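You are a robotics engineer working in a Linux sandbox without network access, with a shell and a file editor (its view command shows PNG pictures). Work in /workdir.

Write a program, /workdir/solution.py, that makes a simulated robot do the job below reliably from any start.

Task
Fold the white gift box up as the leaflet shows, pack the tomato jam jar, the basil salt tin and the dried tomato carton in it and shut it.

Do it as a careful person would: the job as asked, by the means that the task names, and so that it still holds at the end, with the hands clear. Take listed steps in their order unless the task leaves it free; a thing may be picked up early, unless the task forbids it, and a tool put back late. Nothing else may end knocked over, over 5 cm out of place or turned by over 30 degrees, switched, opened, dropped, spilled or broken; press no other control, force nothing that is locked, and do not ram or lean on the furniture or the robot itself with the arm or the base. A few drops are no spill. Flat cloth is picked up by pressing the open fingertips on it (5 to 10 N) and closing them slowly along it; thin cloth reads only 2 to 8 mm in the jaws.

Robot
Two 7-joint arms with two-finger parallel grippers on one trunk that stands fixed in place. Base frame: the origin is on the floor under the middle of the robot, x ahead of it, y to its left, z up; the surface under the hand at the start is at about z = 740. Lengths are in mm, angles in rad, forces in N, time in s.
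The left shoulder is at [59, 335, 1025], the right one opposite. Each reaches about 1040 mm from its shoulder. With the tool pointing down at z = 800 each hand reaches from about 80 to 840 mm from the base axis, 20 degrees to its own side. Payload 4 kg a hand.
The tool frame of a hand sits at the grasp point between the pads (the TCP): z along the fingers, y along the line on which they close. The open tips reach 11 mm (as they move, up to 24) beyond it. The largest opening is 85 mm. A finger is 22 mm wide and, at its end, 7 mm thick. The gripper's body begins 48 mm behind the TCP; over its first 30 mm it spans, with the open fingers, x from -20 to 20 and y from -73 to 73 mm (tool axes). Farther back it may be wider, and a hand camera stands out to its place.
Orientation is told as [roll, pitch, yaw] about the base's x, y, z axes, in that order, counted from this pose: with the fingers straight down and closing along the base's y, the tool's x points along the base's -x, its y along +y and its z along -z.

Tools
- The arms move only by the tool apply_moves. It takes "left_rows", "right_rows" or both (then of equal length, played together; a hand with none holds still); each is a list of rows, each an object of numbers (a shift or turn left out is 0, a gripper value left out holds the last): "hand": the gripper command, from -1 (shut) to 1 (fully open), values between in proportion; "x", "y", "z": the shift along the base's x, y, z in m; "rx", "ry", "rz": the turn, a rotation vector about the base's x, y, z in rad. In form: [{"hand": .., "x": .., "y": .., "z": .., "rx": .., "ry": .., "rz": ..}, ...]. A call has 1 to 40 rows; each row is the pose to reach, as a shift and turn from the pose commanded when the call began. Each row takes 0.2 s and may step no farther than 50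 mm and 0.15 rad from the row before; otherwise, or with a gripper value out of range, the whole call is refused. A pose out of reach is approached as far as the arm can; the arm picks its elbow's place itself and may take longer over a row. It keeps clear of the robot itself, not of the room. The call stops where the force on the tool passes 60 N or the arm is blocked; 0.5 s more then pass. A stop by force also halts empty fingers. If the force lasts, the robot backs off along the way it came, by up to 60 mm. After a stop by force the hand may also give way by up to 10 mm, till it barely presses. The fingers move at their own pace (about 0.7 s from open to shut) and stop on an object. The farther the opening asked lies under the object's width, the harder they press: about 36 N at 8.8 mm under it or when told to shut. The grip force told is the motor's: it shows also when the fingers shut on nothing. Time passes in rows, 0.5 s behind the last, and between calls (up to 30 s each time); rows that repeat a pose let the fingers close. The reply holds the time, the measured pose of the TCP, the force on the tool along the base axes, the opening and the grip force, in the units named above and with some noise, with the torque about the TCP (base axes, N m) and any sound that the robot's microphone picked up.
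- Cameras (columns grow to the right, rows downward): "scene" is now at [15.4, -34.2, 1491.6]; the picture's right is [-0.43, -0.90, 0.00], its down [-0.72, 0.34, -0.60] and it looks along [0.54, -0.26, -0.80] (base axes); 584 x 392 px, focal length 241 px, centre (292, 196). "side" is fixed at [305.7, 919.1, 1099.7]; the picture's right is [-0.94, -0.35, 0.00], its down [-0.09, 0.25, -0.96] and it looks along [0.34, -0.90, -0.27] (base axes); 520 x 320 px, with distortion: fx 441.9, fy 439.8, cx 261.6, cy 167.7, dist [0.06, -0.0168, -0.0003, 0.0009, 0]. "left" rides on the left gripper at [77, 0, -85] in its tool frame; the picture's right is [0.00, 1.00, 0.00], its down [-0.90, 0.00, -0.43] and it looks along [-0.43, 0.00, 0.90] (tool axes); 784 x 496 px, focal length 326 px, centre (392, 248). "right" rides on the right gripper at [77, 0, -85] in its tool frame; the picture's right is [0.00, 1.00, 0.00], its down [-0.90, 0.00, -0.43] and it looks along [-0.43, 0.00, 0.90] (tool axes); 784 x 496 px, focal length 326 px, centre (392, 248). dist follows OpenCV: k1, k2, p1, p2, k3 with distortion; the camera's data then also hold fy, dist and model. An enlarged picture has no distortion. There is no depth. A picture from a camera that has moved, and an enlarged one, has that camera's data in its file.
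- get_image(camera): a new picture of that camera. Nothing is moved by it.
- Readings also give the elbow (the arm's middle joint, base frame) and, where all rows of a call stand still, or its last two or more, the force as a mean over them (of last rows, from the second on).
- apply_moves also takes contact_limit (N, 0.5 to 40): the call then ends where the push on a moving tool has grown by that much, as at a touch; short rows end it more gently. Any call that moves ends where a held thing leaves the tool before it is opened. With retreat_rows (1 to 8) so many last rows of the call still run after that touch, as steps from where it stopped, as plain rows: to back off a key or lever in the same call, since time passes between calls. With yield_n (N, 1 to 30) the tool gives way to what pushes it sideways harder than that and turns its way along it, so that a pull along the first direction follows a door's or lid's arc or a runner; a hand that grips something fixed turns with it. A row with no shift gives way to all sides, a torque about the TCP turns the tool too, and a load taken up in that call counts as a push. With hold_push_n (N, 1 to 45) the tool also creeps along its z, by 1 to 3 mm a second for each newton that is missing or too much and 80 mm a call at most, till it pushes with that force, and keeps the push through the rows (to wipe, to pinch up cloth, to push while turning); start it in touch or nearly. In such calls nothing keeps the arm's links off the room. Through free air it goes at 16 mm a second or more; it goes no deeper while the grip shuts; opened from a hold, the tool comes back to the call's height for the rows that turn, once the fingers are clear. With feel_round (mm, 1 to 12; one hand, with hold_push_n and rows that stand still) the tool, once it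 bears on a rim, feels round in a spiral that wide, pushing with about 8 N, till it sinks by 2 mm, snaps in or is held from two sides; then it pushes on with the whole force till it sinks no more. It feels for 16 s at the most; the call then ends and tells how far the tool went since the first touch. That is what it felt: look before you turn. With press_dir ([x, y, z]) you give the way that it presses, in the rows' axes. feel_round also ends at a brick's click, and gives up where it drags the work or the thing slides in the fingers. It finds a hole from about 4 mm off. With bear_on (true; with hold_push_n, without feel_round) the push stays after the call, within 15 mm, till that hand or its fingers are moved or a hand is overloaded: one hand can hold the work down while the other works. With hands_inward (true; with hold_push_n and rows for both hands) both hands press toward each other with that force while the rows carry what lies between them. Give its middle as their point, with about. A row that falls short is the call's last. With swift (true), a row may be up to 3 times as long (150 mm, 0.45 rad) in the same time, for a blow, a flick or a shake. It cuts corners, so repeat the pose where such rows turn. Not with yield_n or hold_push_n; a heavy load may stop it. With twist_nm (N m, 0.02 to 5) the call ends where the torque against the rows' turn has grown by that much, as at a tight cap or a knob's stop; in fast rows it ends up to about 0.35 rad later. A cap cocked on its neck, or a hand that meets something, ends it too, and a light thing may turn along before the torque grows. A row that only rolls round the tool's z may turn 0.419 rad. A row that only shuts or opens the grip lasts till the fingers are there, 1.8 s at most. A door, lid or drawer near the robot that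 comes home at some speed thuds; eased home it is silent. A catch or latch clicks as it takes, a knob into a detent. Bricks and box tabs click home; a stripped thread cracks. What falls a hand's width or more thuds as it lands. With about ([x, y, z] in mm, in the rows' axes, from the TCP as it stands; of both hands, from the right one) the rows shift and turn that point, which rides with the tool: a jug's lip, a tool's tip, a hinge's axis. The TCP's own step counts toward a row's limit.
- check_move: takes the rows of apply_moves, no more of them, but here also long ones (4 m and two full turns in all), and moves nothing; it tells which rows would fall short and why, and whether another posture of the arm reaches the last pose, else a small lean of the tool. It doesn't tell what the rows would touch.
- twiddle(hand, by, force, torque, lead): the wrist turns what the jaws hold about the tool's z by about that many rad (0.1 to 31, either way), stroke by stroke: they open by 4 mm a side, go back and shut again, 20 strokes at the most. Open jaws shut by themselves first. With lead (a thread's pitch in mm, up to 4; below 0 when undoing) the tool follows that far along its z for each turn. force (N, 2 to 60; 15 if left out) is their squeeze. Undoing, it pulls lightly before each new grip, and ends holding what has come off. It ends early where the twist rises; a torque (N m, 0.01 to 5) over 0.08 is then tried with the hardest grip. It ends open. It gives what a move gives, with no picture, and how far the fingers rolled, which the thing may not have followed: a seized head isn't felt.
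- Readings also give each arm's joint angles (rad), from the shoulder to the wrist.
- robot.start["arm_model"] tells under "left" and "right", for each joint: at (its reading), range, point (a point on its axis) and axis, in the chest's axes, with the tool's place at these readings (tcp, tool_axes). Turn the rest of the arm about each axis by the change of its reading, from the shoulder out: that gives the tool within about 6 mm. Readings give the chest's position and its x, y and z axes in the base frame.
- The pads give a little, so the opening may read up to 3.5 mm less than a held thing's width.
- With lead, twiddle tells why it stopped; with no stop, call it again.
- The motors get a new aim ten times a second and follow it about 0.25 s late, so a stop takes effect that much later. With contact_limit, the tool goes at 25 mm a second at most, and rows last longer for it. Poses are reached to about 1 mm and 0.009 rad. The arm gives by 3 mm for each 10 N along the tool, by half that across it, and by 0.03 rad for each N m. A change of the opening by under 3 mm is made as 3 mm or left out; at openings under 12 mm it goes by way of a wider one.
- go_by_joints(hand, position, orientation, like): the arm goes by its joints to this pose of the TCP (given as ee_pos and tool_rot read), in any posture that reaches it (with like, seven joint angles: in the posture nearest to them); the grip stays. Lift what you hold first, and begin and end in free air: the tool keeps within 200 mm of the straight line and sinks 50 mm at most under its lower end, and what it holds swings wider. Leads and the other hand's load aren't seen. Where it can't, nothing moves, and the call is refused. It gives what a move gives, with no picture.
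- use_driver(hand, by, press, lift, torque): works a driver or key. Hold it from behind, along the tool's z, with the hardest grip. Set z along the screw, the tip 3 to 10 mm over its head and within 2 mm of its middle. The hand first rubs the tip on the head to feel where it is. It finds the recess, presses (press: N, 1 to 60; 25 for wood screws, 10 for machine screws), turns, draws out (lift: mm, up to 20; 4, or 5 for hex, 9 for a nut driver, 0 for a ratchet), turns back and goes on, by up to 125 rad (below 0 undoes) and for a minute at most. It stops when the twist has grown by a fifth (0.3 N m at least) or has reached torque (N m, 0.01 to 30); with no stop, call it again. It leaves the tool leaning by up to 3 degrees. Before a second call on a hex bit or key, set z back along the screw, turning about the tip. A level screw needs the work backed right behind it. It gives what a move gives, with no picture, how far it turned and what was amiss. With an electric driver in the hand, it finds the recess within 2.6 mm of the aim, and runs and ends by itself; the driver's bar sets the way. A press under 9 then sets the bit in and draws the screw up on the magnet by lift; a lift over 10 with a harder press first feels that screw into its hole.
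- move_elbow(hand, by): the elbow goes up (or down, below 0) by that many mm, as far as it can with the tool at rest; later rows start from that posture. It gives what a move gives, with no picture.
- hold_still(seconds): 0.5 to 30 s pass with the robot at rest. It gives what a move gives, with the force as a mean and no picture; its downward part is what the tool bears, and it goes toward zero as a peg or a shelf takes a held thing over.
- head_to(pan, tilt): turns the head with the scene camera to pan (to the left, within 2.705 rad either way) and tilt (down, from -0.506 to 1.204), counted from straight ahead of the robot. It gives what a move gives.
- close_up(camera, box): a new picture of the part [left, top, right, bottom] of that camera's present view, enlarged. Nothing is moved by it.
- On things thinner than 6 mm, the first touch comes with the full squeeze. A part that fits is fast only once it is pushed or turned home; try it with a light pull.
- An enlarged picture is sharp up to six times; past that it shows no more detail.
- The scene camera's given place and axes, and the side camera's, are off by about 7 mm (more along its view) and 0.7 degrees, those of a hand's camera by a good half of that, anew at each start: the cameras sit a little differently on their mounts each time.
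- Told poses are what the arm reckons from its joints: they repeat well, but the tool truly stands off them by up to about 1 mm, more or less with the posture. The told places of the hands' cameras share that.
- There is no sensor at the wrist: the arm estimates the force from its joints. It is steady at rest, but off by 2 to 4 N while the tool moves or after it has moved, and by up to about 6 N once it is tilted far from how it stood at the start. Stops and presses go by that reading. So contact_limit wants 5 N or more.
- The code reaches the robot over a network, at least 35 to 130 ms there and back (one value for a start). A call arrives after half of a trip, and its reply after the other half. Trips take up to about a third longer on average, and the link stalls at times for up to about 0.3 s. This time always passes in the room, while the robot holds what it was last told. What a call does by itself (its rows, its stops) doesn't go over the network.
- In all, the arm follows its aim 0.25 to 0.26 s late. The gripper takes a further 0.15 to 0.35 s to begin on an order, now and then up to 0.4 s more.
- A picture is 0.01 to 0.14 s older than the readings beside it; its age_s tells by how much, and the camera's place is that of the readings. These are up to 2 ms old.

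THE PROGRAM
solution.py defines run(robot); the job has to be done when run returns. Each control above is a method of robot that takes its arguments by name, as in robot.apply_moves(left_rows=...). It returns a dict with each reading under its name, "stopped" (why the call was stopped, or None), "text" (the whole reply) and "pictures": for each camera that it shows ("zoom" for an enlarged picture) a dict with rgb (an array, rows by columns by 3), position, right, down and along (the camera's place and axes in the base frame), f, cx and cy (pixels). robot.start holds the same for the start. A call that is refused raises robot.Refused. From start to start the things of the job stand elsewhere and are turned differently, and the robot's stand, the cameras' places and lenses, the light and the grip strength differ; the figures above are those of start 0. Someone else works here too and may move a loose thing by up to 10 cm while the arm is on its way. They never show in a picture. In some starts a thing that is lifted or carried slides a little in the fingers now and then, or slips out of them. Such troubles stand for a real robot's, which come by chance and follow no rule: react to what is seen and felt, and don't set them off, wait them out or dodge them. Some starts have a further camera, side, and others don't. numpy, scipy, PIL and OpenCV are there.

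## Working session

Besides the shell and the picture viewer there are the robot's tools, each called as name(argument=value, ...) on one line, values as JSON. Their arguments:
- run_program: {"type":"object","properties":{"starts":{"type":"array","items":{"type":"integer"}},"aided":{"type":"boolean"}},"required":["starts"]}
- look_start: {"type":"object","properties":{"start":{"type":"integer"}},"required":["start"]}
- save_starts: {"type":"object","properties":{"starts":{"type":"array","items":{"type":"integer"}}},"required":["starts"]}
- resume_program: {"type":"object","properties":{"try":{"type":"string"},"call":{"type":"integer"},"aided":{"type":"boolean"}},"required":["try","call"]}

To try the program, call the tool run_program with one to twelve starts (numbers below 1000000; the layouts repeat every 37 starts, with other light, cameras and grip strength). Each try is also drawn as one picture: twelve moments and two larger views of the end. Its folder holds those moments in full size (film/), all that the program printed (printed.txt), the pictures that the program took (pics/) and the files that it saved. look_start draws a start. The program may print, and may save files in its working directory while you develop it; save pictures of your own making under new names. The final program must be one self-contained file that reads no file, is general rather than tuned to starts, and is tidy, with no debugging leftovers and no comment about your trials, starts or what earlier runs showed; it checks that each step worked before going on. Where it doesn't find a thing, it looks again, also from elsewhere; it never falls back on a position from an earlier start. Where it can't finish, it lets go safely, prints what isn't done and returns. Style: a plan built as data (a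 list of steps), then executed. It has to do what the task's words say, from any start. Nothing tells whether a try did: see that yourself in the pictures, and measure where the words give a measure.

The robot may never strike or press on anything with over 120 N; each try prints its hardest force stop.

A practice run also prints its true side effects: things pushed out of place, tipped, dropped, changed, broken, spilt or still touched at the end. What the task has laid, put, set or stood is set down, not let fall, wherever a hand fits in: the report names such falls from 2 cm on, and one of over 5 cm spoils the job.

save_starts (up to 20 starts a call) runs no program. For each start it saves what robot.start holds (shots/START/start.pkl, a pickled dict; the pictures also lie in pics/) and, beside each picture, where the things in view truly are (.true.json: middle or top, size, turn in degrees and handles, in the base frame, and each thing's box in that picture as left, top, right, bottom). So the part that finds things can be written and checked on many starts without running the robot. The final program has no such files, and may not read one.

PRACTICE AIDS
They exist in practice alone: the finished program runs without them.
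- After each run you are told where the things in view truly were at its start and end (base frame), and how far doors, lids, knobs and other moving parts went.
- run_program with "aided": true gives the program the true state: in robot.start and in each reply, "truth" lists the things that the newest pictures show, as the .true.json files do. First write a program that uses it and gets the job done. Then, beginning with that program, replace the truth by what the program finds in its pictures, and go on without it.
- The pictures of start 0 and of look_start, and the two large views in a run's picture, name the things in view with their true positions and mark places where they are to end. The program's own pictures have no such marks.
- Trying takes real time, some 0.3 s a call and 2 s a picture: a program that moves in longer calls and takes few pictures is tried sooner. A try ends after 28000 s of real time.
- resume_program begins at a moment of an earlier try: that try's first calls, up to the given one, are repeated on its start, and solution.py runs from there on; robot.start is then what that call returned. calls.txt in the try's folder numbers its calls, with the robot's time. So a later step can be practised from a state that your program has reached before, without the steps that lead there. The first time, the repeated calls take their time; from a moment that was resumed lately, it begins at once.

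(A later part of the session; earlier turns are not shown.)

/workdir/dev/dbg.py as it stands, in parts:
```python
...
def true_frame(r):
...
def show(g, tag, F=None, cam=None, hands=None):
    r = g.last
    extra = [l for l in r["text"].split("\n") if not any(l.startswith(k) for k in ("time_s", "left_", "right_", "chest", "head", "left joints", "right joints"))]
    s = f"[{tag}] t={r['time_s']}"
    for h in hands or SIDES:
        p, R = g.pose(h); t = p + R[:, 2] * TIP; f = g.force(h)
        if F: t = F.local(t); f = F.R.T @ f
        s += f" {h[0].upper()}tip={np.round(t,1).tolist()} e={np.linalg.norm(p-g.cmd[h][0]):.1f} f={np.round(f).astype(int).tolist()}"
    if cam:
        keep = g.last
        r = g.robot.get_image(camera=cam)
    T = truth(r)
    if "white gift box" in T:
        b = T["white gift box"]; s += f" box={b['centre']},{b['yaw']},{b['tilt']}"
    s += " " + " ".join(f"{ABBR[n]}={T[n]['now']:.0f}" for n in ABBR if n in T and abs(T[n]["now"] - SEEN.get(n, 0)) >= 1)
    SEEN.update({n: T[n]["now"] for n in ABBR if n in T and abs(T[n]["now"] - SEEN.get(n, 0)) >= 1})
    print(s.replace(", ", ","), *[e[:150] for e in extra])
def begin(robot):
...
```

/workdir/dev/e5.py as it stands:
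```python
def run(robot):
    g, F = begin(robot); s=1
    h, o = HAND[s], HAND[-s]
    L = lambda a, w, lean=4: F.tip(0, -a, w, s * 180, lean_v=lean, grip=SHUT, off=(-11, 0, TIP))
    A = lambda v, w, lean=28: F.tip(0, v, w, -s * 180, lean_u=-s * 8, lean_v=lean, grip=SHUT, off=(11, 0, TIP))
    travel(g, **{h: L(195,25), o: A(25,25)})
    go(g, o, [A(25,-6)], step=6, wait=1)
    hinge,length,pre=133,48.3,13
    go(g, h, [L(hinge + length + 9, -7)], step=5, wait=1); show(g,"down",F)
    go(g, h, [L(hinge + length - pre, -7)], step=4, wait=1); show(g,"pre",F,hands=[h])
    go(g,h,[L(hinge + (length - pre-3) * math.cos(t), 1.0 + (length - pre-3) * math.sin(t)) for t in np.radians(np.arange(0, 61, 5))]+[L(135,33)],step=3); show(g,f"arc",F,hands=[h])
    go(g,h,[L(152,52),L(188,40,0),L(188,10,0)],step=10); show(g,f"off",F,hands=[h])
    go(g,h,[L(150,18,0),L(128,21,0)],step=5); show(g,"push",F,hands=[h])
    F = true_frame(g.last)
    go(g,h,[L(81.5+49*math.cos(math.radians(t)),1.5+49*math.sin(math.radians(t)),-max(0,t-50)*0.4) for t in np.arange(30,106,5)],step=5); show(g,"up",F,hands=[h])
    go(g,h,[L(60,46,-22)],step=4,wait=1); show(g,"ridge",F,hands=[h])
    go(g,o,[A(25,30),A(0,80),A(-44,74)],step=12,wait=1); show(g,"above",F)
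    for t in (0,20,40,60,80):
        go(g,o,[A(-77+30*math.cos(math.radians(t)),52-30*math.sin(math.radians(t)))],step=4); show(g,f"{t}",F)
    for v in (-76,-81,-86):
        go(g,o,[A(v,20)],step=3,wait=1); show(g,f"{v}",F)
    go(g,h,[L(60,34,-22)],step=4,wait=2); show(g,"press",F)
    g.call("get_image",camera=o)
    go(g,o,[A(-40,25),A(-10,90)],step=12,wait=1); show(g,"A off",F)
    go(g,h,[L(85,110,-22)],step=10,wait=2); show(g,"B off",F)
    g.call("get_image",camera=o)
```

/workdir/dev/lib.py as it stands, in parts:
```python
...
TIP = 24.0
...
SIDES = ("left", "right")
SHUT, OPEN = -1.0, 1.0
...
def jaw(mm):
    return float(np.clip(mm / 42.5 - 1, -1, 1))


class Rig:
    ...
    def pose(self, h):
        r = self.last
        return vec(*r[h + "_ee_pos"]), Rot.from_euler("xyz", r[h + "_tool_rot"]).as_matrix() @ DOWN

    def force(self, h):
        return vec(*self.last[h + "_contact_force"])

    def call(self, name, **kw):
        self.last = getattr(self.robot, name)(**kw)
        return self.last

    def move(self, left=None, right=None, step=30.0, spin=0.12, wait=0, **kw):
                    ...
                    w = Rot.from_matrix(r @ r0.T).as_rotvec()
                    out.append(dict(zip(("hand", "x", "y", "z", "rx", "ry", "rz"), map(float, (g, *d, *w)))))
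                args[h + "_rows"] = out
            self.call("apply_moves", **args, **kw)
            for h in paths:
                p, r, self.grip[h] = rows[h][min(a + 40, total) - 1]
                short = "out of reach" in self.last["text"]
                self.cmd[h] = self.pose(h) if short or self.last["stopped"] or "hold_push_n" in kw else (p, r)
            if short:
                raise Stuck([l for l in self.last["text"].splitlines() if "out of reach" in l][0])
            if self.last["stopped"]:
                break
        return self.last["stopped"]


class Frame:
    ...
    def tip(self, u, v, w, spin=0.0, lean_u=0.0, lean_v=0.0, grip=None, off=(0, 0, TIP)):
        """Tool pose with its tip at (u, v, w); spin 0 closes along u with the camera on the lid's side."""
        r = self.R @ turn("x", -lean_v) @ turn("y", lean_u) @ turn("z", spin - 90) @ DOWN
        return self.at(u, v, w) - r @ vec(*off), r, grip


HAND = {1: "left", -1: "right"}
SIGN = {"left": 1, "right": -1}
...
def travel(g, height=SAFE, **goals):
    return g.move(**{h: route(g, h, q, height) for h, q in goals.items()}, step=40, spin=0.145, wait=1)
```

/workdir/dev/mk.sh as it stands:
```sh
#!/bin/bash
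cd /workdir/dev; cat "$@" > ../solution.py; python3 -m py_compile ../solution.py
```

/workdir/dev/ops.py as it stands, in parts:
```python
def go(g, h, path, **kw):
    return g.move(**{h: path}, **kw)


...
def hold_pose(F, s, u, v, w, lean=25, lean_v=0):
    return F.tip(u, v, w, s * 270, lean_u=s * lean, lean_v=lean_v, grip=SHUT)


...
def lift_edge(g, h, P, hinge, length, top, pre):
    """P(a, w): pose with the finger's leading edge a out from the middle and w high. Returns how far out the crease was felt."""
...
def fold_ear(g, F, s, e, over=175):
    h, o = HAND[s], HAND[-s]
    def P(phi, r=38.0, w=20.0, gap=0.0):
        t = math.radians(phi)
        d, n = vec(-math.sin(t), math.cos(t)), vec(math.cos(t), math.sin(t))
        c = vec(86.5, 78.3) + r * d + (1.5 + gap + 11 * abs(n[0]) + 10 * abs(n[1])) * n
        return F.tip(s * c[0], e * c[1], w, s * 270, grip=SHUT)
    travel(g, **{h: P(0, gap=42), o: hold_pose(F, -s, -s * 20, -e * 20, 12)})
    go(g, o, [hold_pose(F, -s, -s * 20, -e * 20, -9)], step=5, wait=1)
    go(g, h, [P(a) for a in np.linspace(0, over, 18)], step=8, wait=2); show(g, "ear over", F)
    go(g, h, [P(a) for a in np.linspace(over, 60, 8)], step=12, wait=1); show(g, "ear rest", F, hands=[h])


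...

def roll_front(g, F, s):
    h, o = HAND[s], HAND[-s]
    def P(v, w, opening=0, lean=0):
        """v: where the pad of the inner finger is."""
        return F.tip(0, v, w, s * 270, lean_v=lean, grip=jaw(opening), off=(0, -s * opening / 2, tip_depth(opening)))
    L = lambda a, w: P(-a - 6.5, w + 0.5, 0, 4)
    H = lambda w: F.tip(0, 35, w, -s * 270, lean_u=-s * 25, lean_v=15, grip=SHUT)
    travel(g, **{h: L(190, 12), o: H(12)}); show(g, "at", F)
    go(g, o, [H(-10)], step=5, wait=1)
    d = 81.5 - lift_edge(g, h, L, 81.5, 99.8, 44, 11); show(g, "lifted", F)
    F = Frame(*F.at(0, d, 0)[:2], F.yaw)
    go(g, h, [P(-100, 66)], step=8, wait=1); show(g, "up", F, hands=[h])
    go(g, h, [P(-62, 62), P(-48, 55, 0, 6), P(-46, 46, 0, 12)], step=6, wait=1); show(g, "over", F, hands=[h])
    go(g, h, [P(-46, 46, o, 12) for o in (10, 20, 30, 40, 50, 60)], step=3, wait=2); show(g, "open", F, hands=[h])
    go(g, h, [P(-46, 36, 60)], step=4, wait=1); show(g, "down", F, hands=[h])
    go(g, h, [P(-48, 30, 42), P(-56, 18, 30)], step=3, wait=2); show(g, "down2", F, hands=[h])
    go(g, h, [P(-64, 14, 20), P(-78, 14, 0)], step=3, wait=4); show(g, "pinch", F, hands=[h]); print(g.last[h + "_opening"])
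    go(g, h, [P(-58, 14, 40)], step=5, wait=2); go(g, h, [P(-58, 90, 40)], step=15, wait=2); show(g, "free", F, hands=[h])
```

View /tmp/a.png

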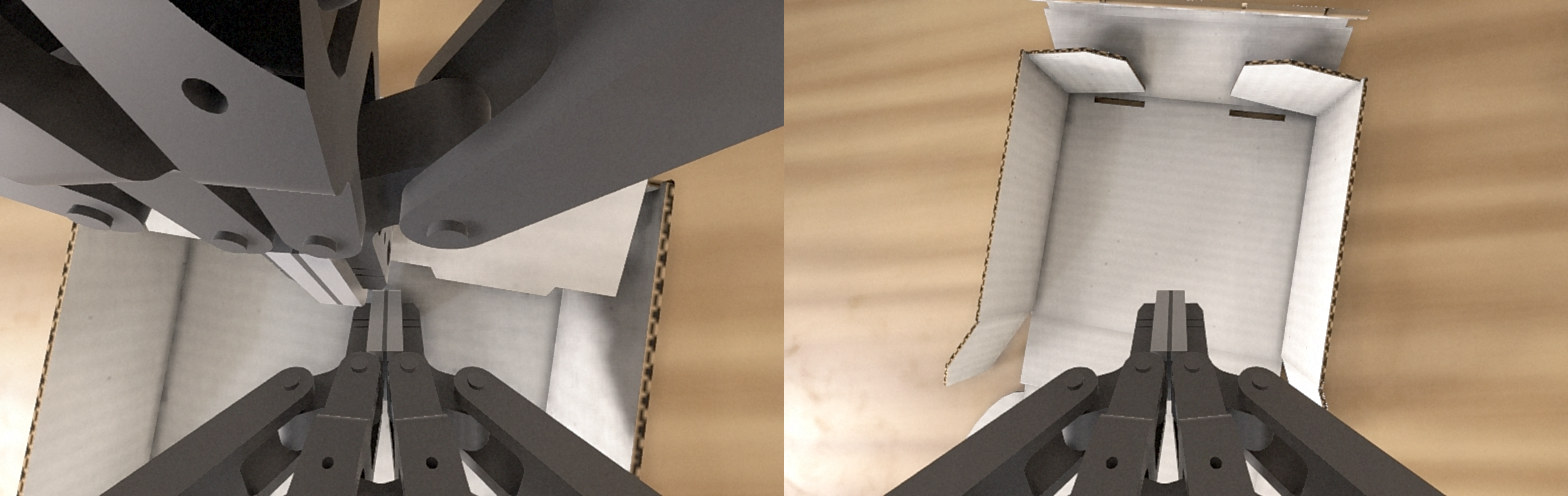

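```bash
cd /workdir/dev
python3 - <<'E'
s=open('lib.py').read()
s=s.replace('''            if short:
                raise Stuck''','''            if self.last["stopped"] and "commanded pose is now the measured" in self.last["text"]:
                self.cmd = {h: self.pose(h) for h in SIDES}
            if short:
                raise Stuck''')
open('lib.py','w').write(s)
s=open('e5.py').read()
s=s.replace("F.tip(0, v, w, -s * 180, lean_u=-s * 8, lean_v=lean, grip=SHUT, off=(11, 0, TIP))","F.tip(0, v, w, 0, lean_u=-s * 8, lean_v=lean, grip=SHUT, off=(-11, 0, TIP))")
s=s.replace("np.arange(30,106,5)","np.arange(30,96,5)").replace("[L(60,46,-22)]","[L(73,45,-22)]").replace("[L(60,34,-22)]","[L(68,34,-22)]").replace("A(25,-6)","A(25,-2)")
s=s.replace('''show(g,f"{t}",F)''','''show(g,f"{t}",F)
        if g.force(o)[2]>35: return''')
open('e5.py','w').write(s)
s=open('dbg.py').read()
s=s.replace('"head", "left joints"','"head", "stops so far", "left joints"').replace("e[:150]","e[:260]")
open('dbg.py','w').write(s)
E
./mk.sh lib.py dbg.py ops.py e5.py
```

```text
(no output)
```

resume_program(try="runs/024_start4", call=34, aided=true)

```text
start 4: the program ran to its end; ended at 163 s after 25 calls; force stops 0; side effects: none; picture: runs/033_start4/film.png
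truly, at the start (base frame, mm): white gift box middle [597.0, 168.0, 741.0], turned 64.0 degrees; tomato jam jar middle [598.0, -97.0, 759.0], turned 9.0 degrees; white gift box inside top [596.0, 168.0, 743.0], turned 64.0 degrees; basil salt tin middle [475.0, -203.0, 753.0], turned -123.0 degrees; dried tomato carton middle [805.0, -182.0, 753.0], turned 0.0 degrees; white gift box back wall middle [502.0, 214.0, 741.0], turned to -0.0 degrees (shut 90.0, open 0.0); white gift box lid middle [412.0, 257.0, 741.0], turned to 0.0 degrees (shut 90.0, open 0.0); white gift box right back ear middle [551.0, 313.0, 741.0], turned to 0.0 degrees (shut 90.0, open 0.0); white gift box right lid wing middle [452.0, 349.0, 741.0], turned to 0.0 degrees (shut 90.0, open 0.0); white gift box left lid wing middle [365.0, 168.0, 741.0], turned to 0.0 degrees (shut 90.0, open 0.0); white gift box left back ear middle [455.0, 114.0, 741.0], turned to 0.0 degrees (shut 90.0, open 0.0); white gift box lid flap middle [325.0, 299.0, 741.0], turned to 0.0 degrees (shut 90.0, open 0.0); white gift box right side middle [645.0, 267.0, 741.0], turned to 0.0 degrees (shut 90.0, open 0.0); white gift box left side middle [549.0, 68.0, 741.0], turned to 0.0 degrees (shut 90.0, open 0.0); white gift box front wall middle [693.0, 122.0, 741.0], turned to -0.0 degrees (shut 90.0, open 0.0); white gift box right front ear middle [742.0, 221.0, 741.0], turned to -0.0 degrees (shut 90.0, open 0.0)
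truly, at the end (base frame, mm): white gift box middle [490.0, 185.0, 742.0], turned 81.0 degrees; tomato jam jar middle [598.0, -97.0, 759.0], turned 9.0 degrees; white gift box inside top [488.0, 185.0, 743.0], turned 81.0 degrees; basil salt tin middle [475.0, -203.0, 753.0], turned -123.0 degrees; dried tomato carton middle [805.0, -182.0, 753.0], turned 0.0 degrees; white gift box wall top middle [567.0, 173.0, 790.0], turned to 80.5 degrees (shut 90.0, open 0.0); white gift box front wall middle [570.0, 172.0, 766.0], turned to 89.5 degrees (shut 90.0, open 0.0); white gift box inner wall middle [563.0, 173.0, 767.0], turned to 98.6 degrees (shut 90.0, open 0.0); white gift box left side middle [476.0, 99.0, 766.0], turned to 89.6 degrees (shut 90.0, open 0.0); white gift box left front ear middle [558.0, 116.0, 766.0], turned to 89.6 degrees (shut 90.0, open 0.0); white gift box right front ear middle [576.0, 229.0, 766.0], turned to 89.6 degrees (shut 90.0, open 0.0); white gift box right side middle [503.0, 270.0, 766.0], turned to 89.7 degrees (shut 90.0, open 0.0); white gift box back wall middle [385.0, 201.0, 742.0], turned to -0.1 degrees (shut 90.0, open 0.0); white gift box left back ear middle [373.0, 104.0, 765.0], turned to -24.1 degrees (shut 90.0, open 0.0); white gift box right back ear middle [406.0, 301.0, 765.0], turned to -35.7 degrees (shut 90.0, open 0.0); white gift box lid middle [286.0, 216.0, 741.0], turned to 0.0 degrees (shut 90.0, open 0.0)
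truly, parts that move: white gift box back wall turns from 90 (shut) to 0 (open) degrees: -0 at the start, -1.8 to -0 on the way, -0.1 at the end; white gift box lid turns from 90 (shut) to 0 (open) degrees: 0 at the start, -0.8 to 0 on the way, 0 at the end; white gift box right back ear turns from 90 (shut) to 0 (open) degrees: 0 at the start, -35.9 to 0 on the way, -35.7 at the end; white gift box right lid wing turns from 90 (shut) to 0 (open) degrees: 0 at the start, 0 to 0 on the way, 0 at the end; white gift box left lid wing turns from 90 (shut) to 0 (open) degrees: 0 at the start, 0 to 0 on the way, 0 at the end; white gift box left back ear turns from 90 (shut) to 0 (open) degrees: 0 at the start, -24.2 to 0 on the way, -24.1 at the end; white gift box lid flap turns from 90 (shut) to 0 (open) degrees: 0 at the start, 0 to 0 on the way, 0 at the end; white gift box right side turns from 90 (shut) to 0 (open) degrees: 0 at the start, 0 to 89.7 on the way, 89.7 at the end
,-201.6,0.6] e=6.8 f=[1,2,9] Rtip=[1.3,35.1,7.5] e=14.6 f=[-5,5,23] box=[495.0,180.0,741.0],82.0,0 LS=78 RS=82 LFE=92 RFE=89 LBE=-24 RBE=-36
[pre] t=126.6 Ltip=[0.7,-188.8,0.7] e=11.2 f=[-1,-14,1] box=[490.0,183.0,741.0],81.0,0 
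[arc] t=131.2 Ltip=[0.0,-147.4,34.9] e=1.7 f=[0,-4,1] box=[488.0,184.0,741.0],81.0,0 FW=9 WT=19 IW=56
[off] t=134.0 Ltip=[0.5,-198.6,10.7] e=1.0 f=[-2,-2,2] box=[489.0,184.0,741.0],81.0,0 FW=0 WT=6 IW=26
[push] t=137.1 Ltip=[-0.4,-141.1,23.3] e=3.0 f=[0,-5,0] box=[489.0,184.0,741.0],81.0,0 FW=9 WT=20 IW=62
[up] t=140.9 Ltip=[-2.9,-90.3,56.1] e=9.9 f=[-4,-2,13] box=[489.0,184.0,741.0],81.0,0 FW=79 WT=24 IW=59
[ridge] t=142.1 Ltip=[-3.0,-86.6,56.2] e=16.0 f=[-2,-1,21] box=[489.0,184.0,741.0],81.0,0 FW=82 IW=55
[above] t=145.3 Ltip=[-3.0,-86.8,56.1] e=16.0 f=[-2,-1,22] Rtip=[-0.4,-33.6,68.9] e=0.8 f=[1,2,1] box=[489.0,184.0,742.0],81.0,0 
[0] t=147.1 Ltip=[-2.7,-88.8,55.6] e=16.0 f=[-3,-5,20] Rtip=[-0.1,-33.7,54.3] e=8.3 f=[-4,9,14] box=[489.0,184.0,741.0],81.0,0 FW=79 WT=29 IW=68
[20] t=148.2 Ltip=[-2.8,-88.1,55.0] e=15.2 f=[-2,-5,20] Rtip=[0.3,-34.3,40.2] e=6.0 f=[-1,7,8] box=[489.0,184.0,742.0],81.0,0 LS=86 RS=85 LFE=89 RFE=88 WT=37 IW=78
[40] t=149.4 Ltip=[-2.7,-86.5,55.3] e=15.0 f=[-3,-3,23] Rtip=[1.8,-38.3,29.8] e=6.5 f=[1,8,7] box=[489.0,184.0,743.0],81.0,1 LS=88 RS=88 FW=82 WT=34 IW=95 BW=-1
[60] t=150.6 Ltip=[-2.6,-87.1,55.3] e=15.2 f=[-3,-3,21] Rtip=[1.7,-46.4,21.4] e=6.0 f=[0,8,4] box=[490.0,184.0,749.0],81.0,6 LS=89 RS=89 RFE=89 FW=87 WT=30 IW=114
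[80] t=151.8 Ltip=[-2.5,-86.9,55.1] e=15.0 f=[-2,-3,22] Rtip=[0.8,-57.9,16.2] e=4.2 f=[2,5,2] box=[490.0,184.0,755.0],81.0,9 FW=90 WT=36 IW=126
[-76] t=153.0 Ltip=[-2.5,-86.9,54.9] e=14.8 f=[-2,-3,21] Rtip=[0.8,-61.2,14.5] e=5.1 f=[1,6,3] box=[491.0,184.0,756.0],81.0,10 WT=40 IW=127
[-81] t=154.1 Ltip=[-2.4,-86.9,54.8] e=14.7 f=[-2,-3,21] Rtip=[0.9,-62.9,13.4] e=8.3 f=[1,9,2] box=[491.0,184.0,757.0],81.0,11 WT=45 IW=126
[-86] t=155.3 Ltip=[-2.3,-86.8,54.3] e=14.2 f=[-2,-4,20] Rtip=[1.2,-66.5,13.2] e=9.7 f=[1,11,1] box=[491.0,184.0,757.0],81.0,11 WT=54 IW=123
[press] t=157.1 Ltip=[-2.2,-86.0,52.1] e=23.6 f=[-3,-4,33] Rtip=[1.0,-68.2,12.9] e=8.1 f=[2,9,1] box=[492.0,184.0,758.0],81.0,12 WT=80 IW=100 heard: click, click
[A off] t=159.9 Ltip=[-2.3,-84.9,52.0] e=23.2 f=[-2,-2,33] Rtip=[-0.5,0.4,85.5] e=1.1 f=[1,1,0] box=[491.0,184.0,756.0],81.0,10 IW=99
[B off] t=162.5 Ltip=[-0.3,-94.6,105.6] e=0.7 f=[-1,1,-1] Rtip=[-0.4,-0.1,85.0] e=0.4 f=[1,1,0] box=[490.0,185.0,742.0],81.0,0 BW=-0
```

```bash
cd /workdir/dev; cp e5.py roll_ok.py
tail -3 ../runs/033_start4/calls.txt
python3 - <<'E'
s=open('ops.py').read()
a=s.index("def roll_front")
s=s[:a]+'''def shift_tray(g, F, goal, h="left"):
    s = SIGN[h]
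    P = lambda K, w, o: K.tip(0, -78.1, w, s * 270, grip=jaw(o))
    travel(g, **{h: P(F, 70, 36)})
    go(g, h, [P(F, 24, 36), P(F, 24, 0)], step=12, wait=4); print("pinch", g.last[h + "_opening"])
    go(g, h, [P(F, 26, 0), P(goal, 26, 0), P(goal, 24, 0)], step=12, spin=0.05, wait=1)
    go(g, h, [P(goal, 24, 30)], wait=3)
    go(g, h, [P(goal, 80, 30)], step=20)


def crease(g, F, h, P, hinge, length, hold, low=-6):
    o = HAND[-SIGN[h]]
    travel(g, **{h: P(hinge + length + 9, 12), o: hold(12)})
    go(g, o, [hold(-12)], step=6, wait=1)
    hinge = lift_edge(g, h, P, hinge, length, 56, 15); show(g, "lifted", F)
    k = length / 48
    go(g, h, [P(hinge + a * k, w * k if w > 0 else w, 0) for a, w in ((8, 31), (-3, 34), (-19, 30), (-31, 18), (-36, low))], step=5, wait=2); show(g, "over", F)
    go(g, h, [P(hinge + a * k, w * k, 0) for a, w in ((-31, 25), (-7, 38), (24, 38))], step=8, wait=1); show(g, "rest", F, hands=[h])


def fold_wing(g, F, s):
    P = lambda a, w, lean=-5: F.tip(s * a, 215, w, s * 270, lean_u=s * lean, grip=SHUT, off=(-11, 0, TIP))
    crease(g, F, HAND[s], P, 82, 39.5, lambda w: hold_pose(F, -s, s * 8, 215, w, 20))


def fold_flap(g, F, s):
    P = lambda a, w, lean=-5: F.tip(0, a, w, 0, lean_v=lean, grip=SHUT, off=(-11, 0, TIP))
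    crease(g, F, HAND[s], P, 282.6, 39, lambda w: F.tip(0, 190, w, -s * 180, lean_v=-20, grip=SHUT))
'''
s=s.replace("hold_pose(F, -s, -s * 20, -e * 20, 12)","hold_pose(F, -s, 0, -e * 20, 12, 20)").replace("hold_pose(F, -s, -s * 20, -e * 20, -9)","hold_pose(F, -s, 0, -e * 20, -4, 20)")
open('ops.py','w').write(s)
E
cat > e4.py <<'E'

def run(robot):
    g, F = begin(robot)
    travel(g, right=F.tip(-250,0,120,-270))
    shift_tray(g, F, Frame(600,170,90)); g.call("get_image", camera="scene"); F = true_frame(g.last); print(F.o,F.yaw)
    for s in (1,-1):
        fold_ear(g, F, s, 1); F = true_frame(g.last)
    for s in (1,-1):
        fold_wing(g, F, s); F = true_frame(g.last)
    fold_flap(g, F, -1)
    travel(g, left=F.tip(200,0,120,270), right=F.tip(-200,0,120,-270))
    show(g,"end",F,"scene")
E
./mk.sh lib.py dbg.py ops.py e4.py
```

```text
57 159.9 s apply_moves
58 162.5 s apply_moves
59 162.7 s get_image
```

resume_program(try="runs/033_start4", call=59, aided=true)

```text
start 4: the program ran to its end; ended at 294 s after 40 calls; force stops 1, the hardest at 67 N; side effects: none; picture: runs/034_start4/film.png
truly, at the start (base frame, mm): white gift box middle [597.0, 168.0, 741.0], turned 64.0 degrees; tomato jam jar middle [598.0, -97.0, 759.0], turned 9.0 degrees; white gift box inside top [596.0, 168.0, 743.0], turned 64.0 degrees; basil salt tin middle [475.0, -203.0, 753.0], turned -123.0 degrees; dried tomato carton middle [805.0, -182.0, 753.0], turned 0.0 degrees; white gift box back wall middle [502.0, 214.0, 741.0], turned to -0.0 degrees (shut 90.0, open 0.0); white gift box lid middle [412.0, 257.0, 741.0], turned to 0.0 degrees (shut 90.0, open 0.0); white gift box right back ear middle [551.0, 313.0, 741.0], turned to 0.0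 degrees (shut 90.0, open 0.0); white gift box right lid wing middle [452.0, 349.0, 741.0], turned to 0.0 degrees (shut 90.0, open 0.0); white gift box left lid wing middle [365.0, 168.0, 741.0], turned to 0.0 degrees (shut 90.0, open 0.0); white gift box left back ear middle [455.0, 114.0, 741.0], turned to 0.0 degrees (shut 90.0, open 0.0); white gift box lid flap middle [325.0, 299.0, 741.0], turned to 0.0 degrees (shut 90.0, open 0.0); white gift box right side middle [645.0, 267.0, 741.0], turned to 0.0 degrees (shut 90.0, open 0.0); white gift box left side middle [549.0, 68.0, 741.0], turned to 0.0 degrees (shut 90.0, open 0.0); white gift box front wall middle [693.0, 122.0, 741.0], turned to -0.0 degrees (shut 90.0, open 0.0); white gift box right front ear middle [742.0, 221.0, 741.0], turned to -0.0 degrees (shut 90.0, open 0.0)
truly, at the end (base frame, mm): white gift box middle [614.0, 166.0, 742.0], turned 91.0 degrees; tomato jam jar middle [598.0, -97.0, 759.0], turned 9.0 degrees; white gift box inside top [612.0, 166.0, 743.0], turned 91.0 degrees; basil salt tin middle [475.0, -203.0, 753.0], turned -123.0 degrees; dried tomato carton middle [805.0, -182.0, 753.0], turned 0.0 degrees; white gift box left side middle [615.0, 80.0, 766.0], turned to 89.5 degrees (shut 90.0, open 0.0); white gift box right side middle [612.0, 253.0, 766.0], turned to 89.6 degrees (shut 90.0, open 0.0); white gift box left back ear middle [537.0, 105.0, 766.0], turned to 91.6 degrees (shut 90.0, open 0.0); white gift box right back ear middle [535.0, 225.0, 766.0], turned to 91.0 degrees (shut 90.0, open 0.0); white gift box left front ear middle [693.0, 110.0, 766.0], turned to 89.6 degrees (shut 90.0, open 0.0); white gift box right front ear middle [691.0, 225.0,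 766.0], turned to 89.6 degrees (shut 90.0, open 0.0); white gift box wall top middle [692.0, 167.0, 790.0], turned to 78.4 degrees (shut 90.0, open 0.0); white gift box inner wall middle [688.0, 167.0, 767.0], turned to 100.6 degrees (shut 90.0, open 0.0); white gift box front wall middle [695.0, 168.0, 766.0], turned to 89.5 degrees (shut 90.0, open 0.0); white gift box back wall middle [508.0, 165.0, 742.0], turned to -0.0 degrees (shut 90.0, open 0.0); white gift box left lid wing middle [406.0, 82.0, 760.0], turned to 92.8 degrees (shut 90.0, open 0.0)
truly, parts that move: white gift box back wall turns from 90 (shut) to 0 (open) degrees: -0 at the start, -1.8 to 0.1 on the way, -0 at the end; white gift box lid turns from 90 (shut) to 0 (open) degrees: 0 at the start, -0.8 to 0.1 on the way, 0.1 at the end; white gift box right back ear turns from 90 (shut) to 0 (open) degrees: 0 at the start, -35.9 to 172 on the way, 91 at the end; white gift box right lid wing turns from 90 (shut) to 0 (open) degrees: 0 at the start, 0 to 172 on the way, 92.3 at the end; white gift box left lid wing turns from 90 (shut) to 0 (open) degrees: 0 at the start, 0 to 172 on the way, 92.8 at the end; white gift box left back ear turns from 90 (shut) to 0 (open) degrees: 0 at the start, -24.2 to 172 on the way, 91.6 at the end; white gift box lid flap turns from 90 (shut) to 0 (open) degrees: 0 at the start, -0.1 to 172 on the way, 92.9 at the end; white gift box right side turns from 90 (shut) to 0 (open) degrees: 0 at the start, 0 to 89.7 on the way, 89.6 at the end
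pinch 9.6
[600. 169. 740.] 90.0
[ear over] t=196.1 Ltip=[69.4,41.4,20.0] e=0.5 f=[-1,-2,0] Rtip=[1.0,-21.4,6.2] e=10.4 f=[-3,4,13] box=[601.0,170.0,741.0],90.0,0 LS=90 RS=90 LFE=90 RFE=90 LBE=-24 RBE=172 FW=90 WT=78 IW=100
[ear rest] t=199.3 Ltip=[61.0,110.5,20.9] e=1.0 f=[-2,-1,0] box=[601.0,170.0,741.0],90.0,0 RBE=91
[ear over] t=211.1 Ltip=[-0.0,-21.5,6.1] e=10.2 f=[3,4,17] Rtip=[-68.5,42.0,20.5] e=1.5 f=[3,3,1] box=[601.0,170.0,741.0],90.0,0 LBE=172
[ear rest] t=214.2 Rtip=[-61.4,111.6,19.9] e=0.7 f=[0,1,0] box=[601.0,170.0,741.0],90.0,0 LBE=92
felt 80.1 [ 2. 25. 12.]
[lifted] t=226.9 Ltip=[118.6,214.8,26.2] e=14.4 f=[27,-1,17] Rtip=[6.5,213.0,5.9] e=18.1 f=[-11,5,30] box=[603.0,169.0,742.0],91.0,0 RW=39
[over] t=230.9 Ltip=[64.4,213.7,4.9] e=11.6 f=[12,2,25] Rtip=[6.7,212.9,6.2] e=18.2 f=[-14,6,30] box=[603.0,169.0,742.0],91.0,0 RW=172
[rest] t=233.9 Ltip=[110.7,215.0,31.8] e=0.6 f=[0,-1,1] box=[603.0,169.0,742.0],91.0,0 RW=92
felt 81.7 [ -2. -21.  15.]
[lifted] t=245.8 Ltip=[-6.4,214.5,5.7] e=17.8 f=[6,4,46] Rtip=[-125.5,214.0,20.2] e=18.8 f=[-26,2,8] box=[603.0,171.0,742.0],91.0,0 LW=29
[over] t=249.8 Ltip=[-6.0,214.4,6.0] e=18.0 f=[7,4,45] Rtip=[-65.7,214.5,5.3] e=11.8 f=[-14,5,25] box=[603.0,171.0,742.0],91.0,0 LW=172
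[rest] t=252.8 Rtip=[-112.4,215.2,31.2] e=0.2 f=[0,1,1] box=[603.0,171.0,742.0],91.0,0 LW=93
felt 278.1 [-15.  -1.   9.]
[lifted] t=276.9 Ltip=[1.6,186.6,5.7] e=18.1 f=[4,3,42] Rtip=[1.5,316.2,22.8] e=14.3 f=[-2,18,6] box=[614.0,167.0,742.0],91.0,0 FL=33
[over] t=280.9 Ltip=[1.6,186.1,5.7] e=18.1 f=[4,2,41] Rtip=[1.5,258.9,5.2] e=11.2 f=[-5,5,22] box=[615.0,166.0,742.0],91.0,0 FL=172
[rest] t=283.9 Rtip=[1.3,307.8,31.0] e=0.5 f=[0,0,1] box=[615.0,166.0,742.0],91.0,0 FL=93
[end] t=293.5 Ltip=[200.7,1.3,119.3] e=1.2 f=[0,0,0] Rtip=[-198.9,0.0,120.0] e=1.0 f=[1,2,1] box=[614.0,166.0,742.0],91.0,0
```

```bash
cd /workdir; ls dev runs | head -100
```

```text
dev:
dbg.py
e1.py
e2.py
e3.py
e4.py
e5.py
e6.py
e7.py
lib.py
mk.sh
ops.py
roll_exp.py
roll_ok.py

runs:
003_start7
004_start19
005_start19
006_start19
007_start19
008_start19
009_start19
010_start4
011_start4
012_start4
013_start4
014_start4
015_start4
016_start4
017_start4
018_start4
019_start4
020_start4
021_start4
022_start4
023_start4
024_start4
025_start4
026_start4
027_start4
028_start4
029_start4
030_start4
031_start4
032_start4
033_start4
034_start4
```

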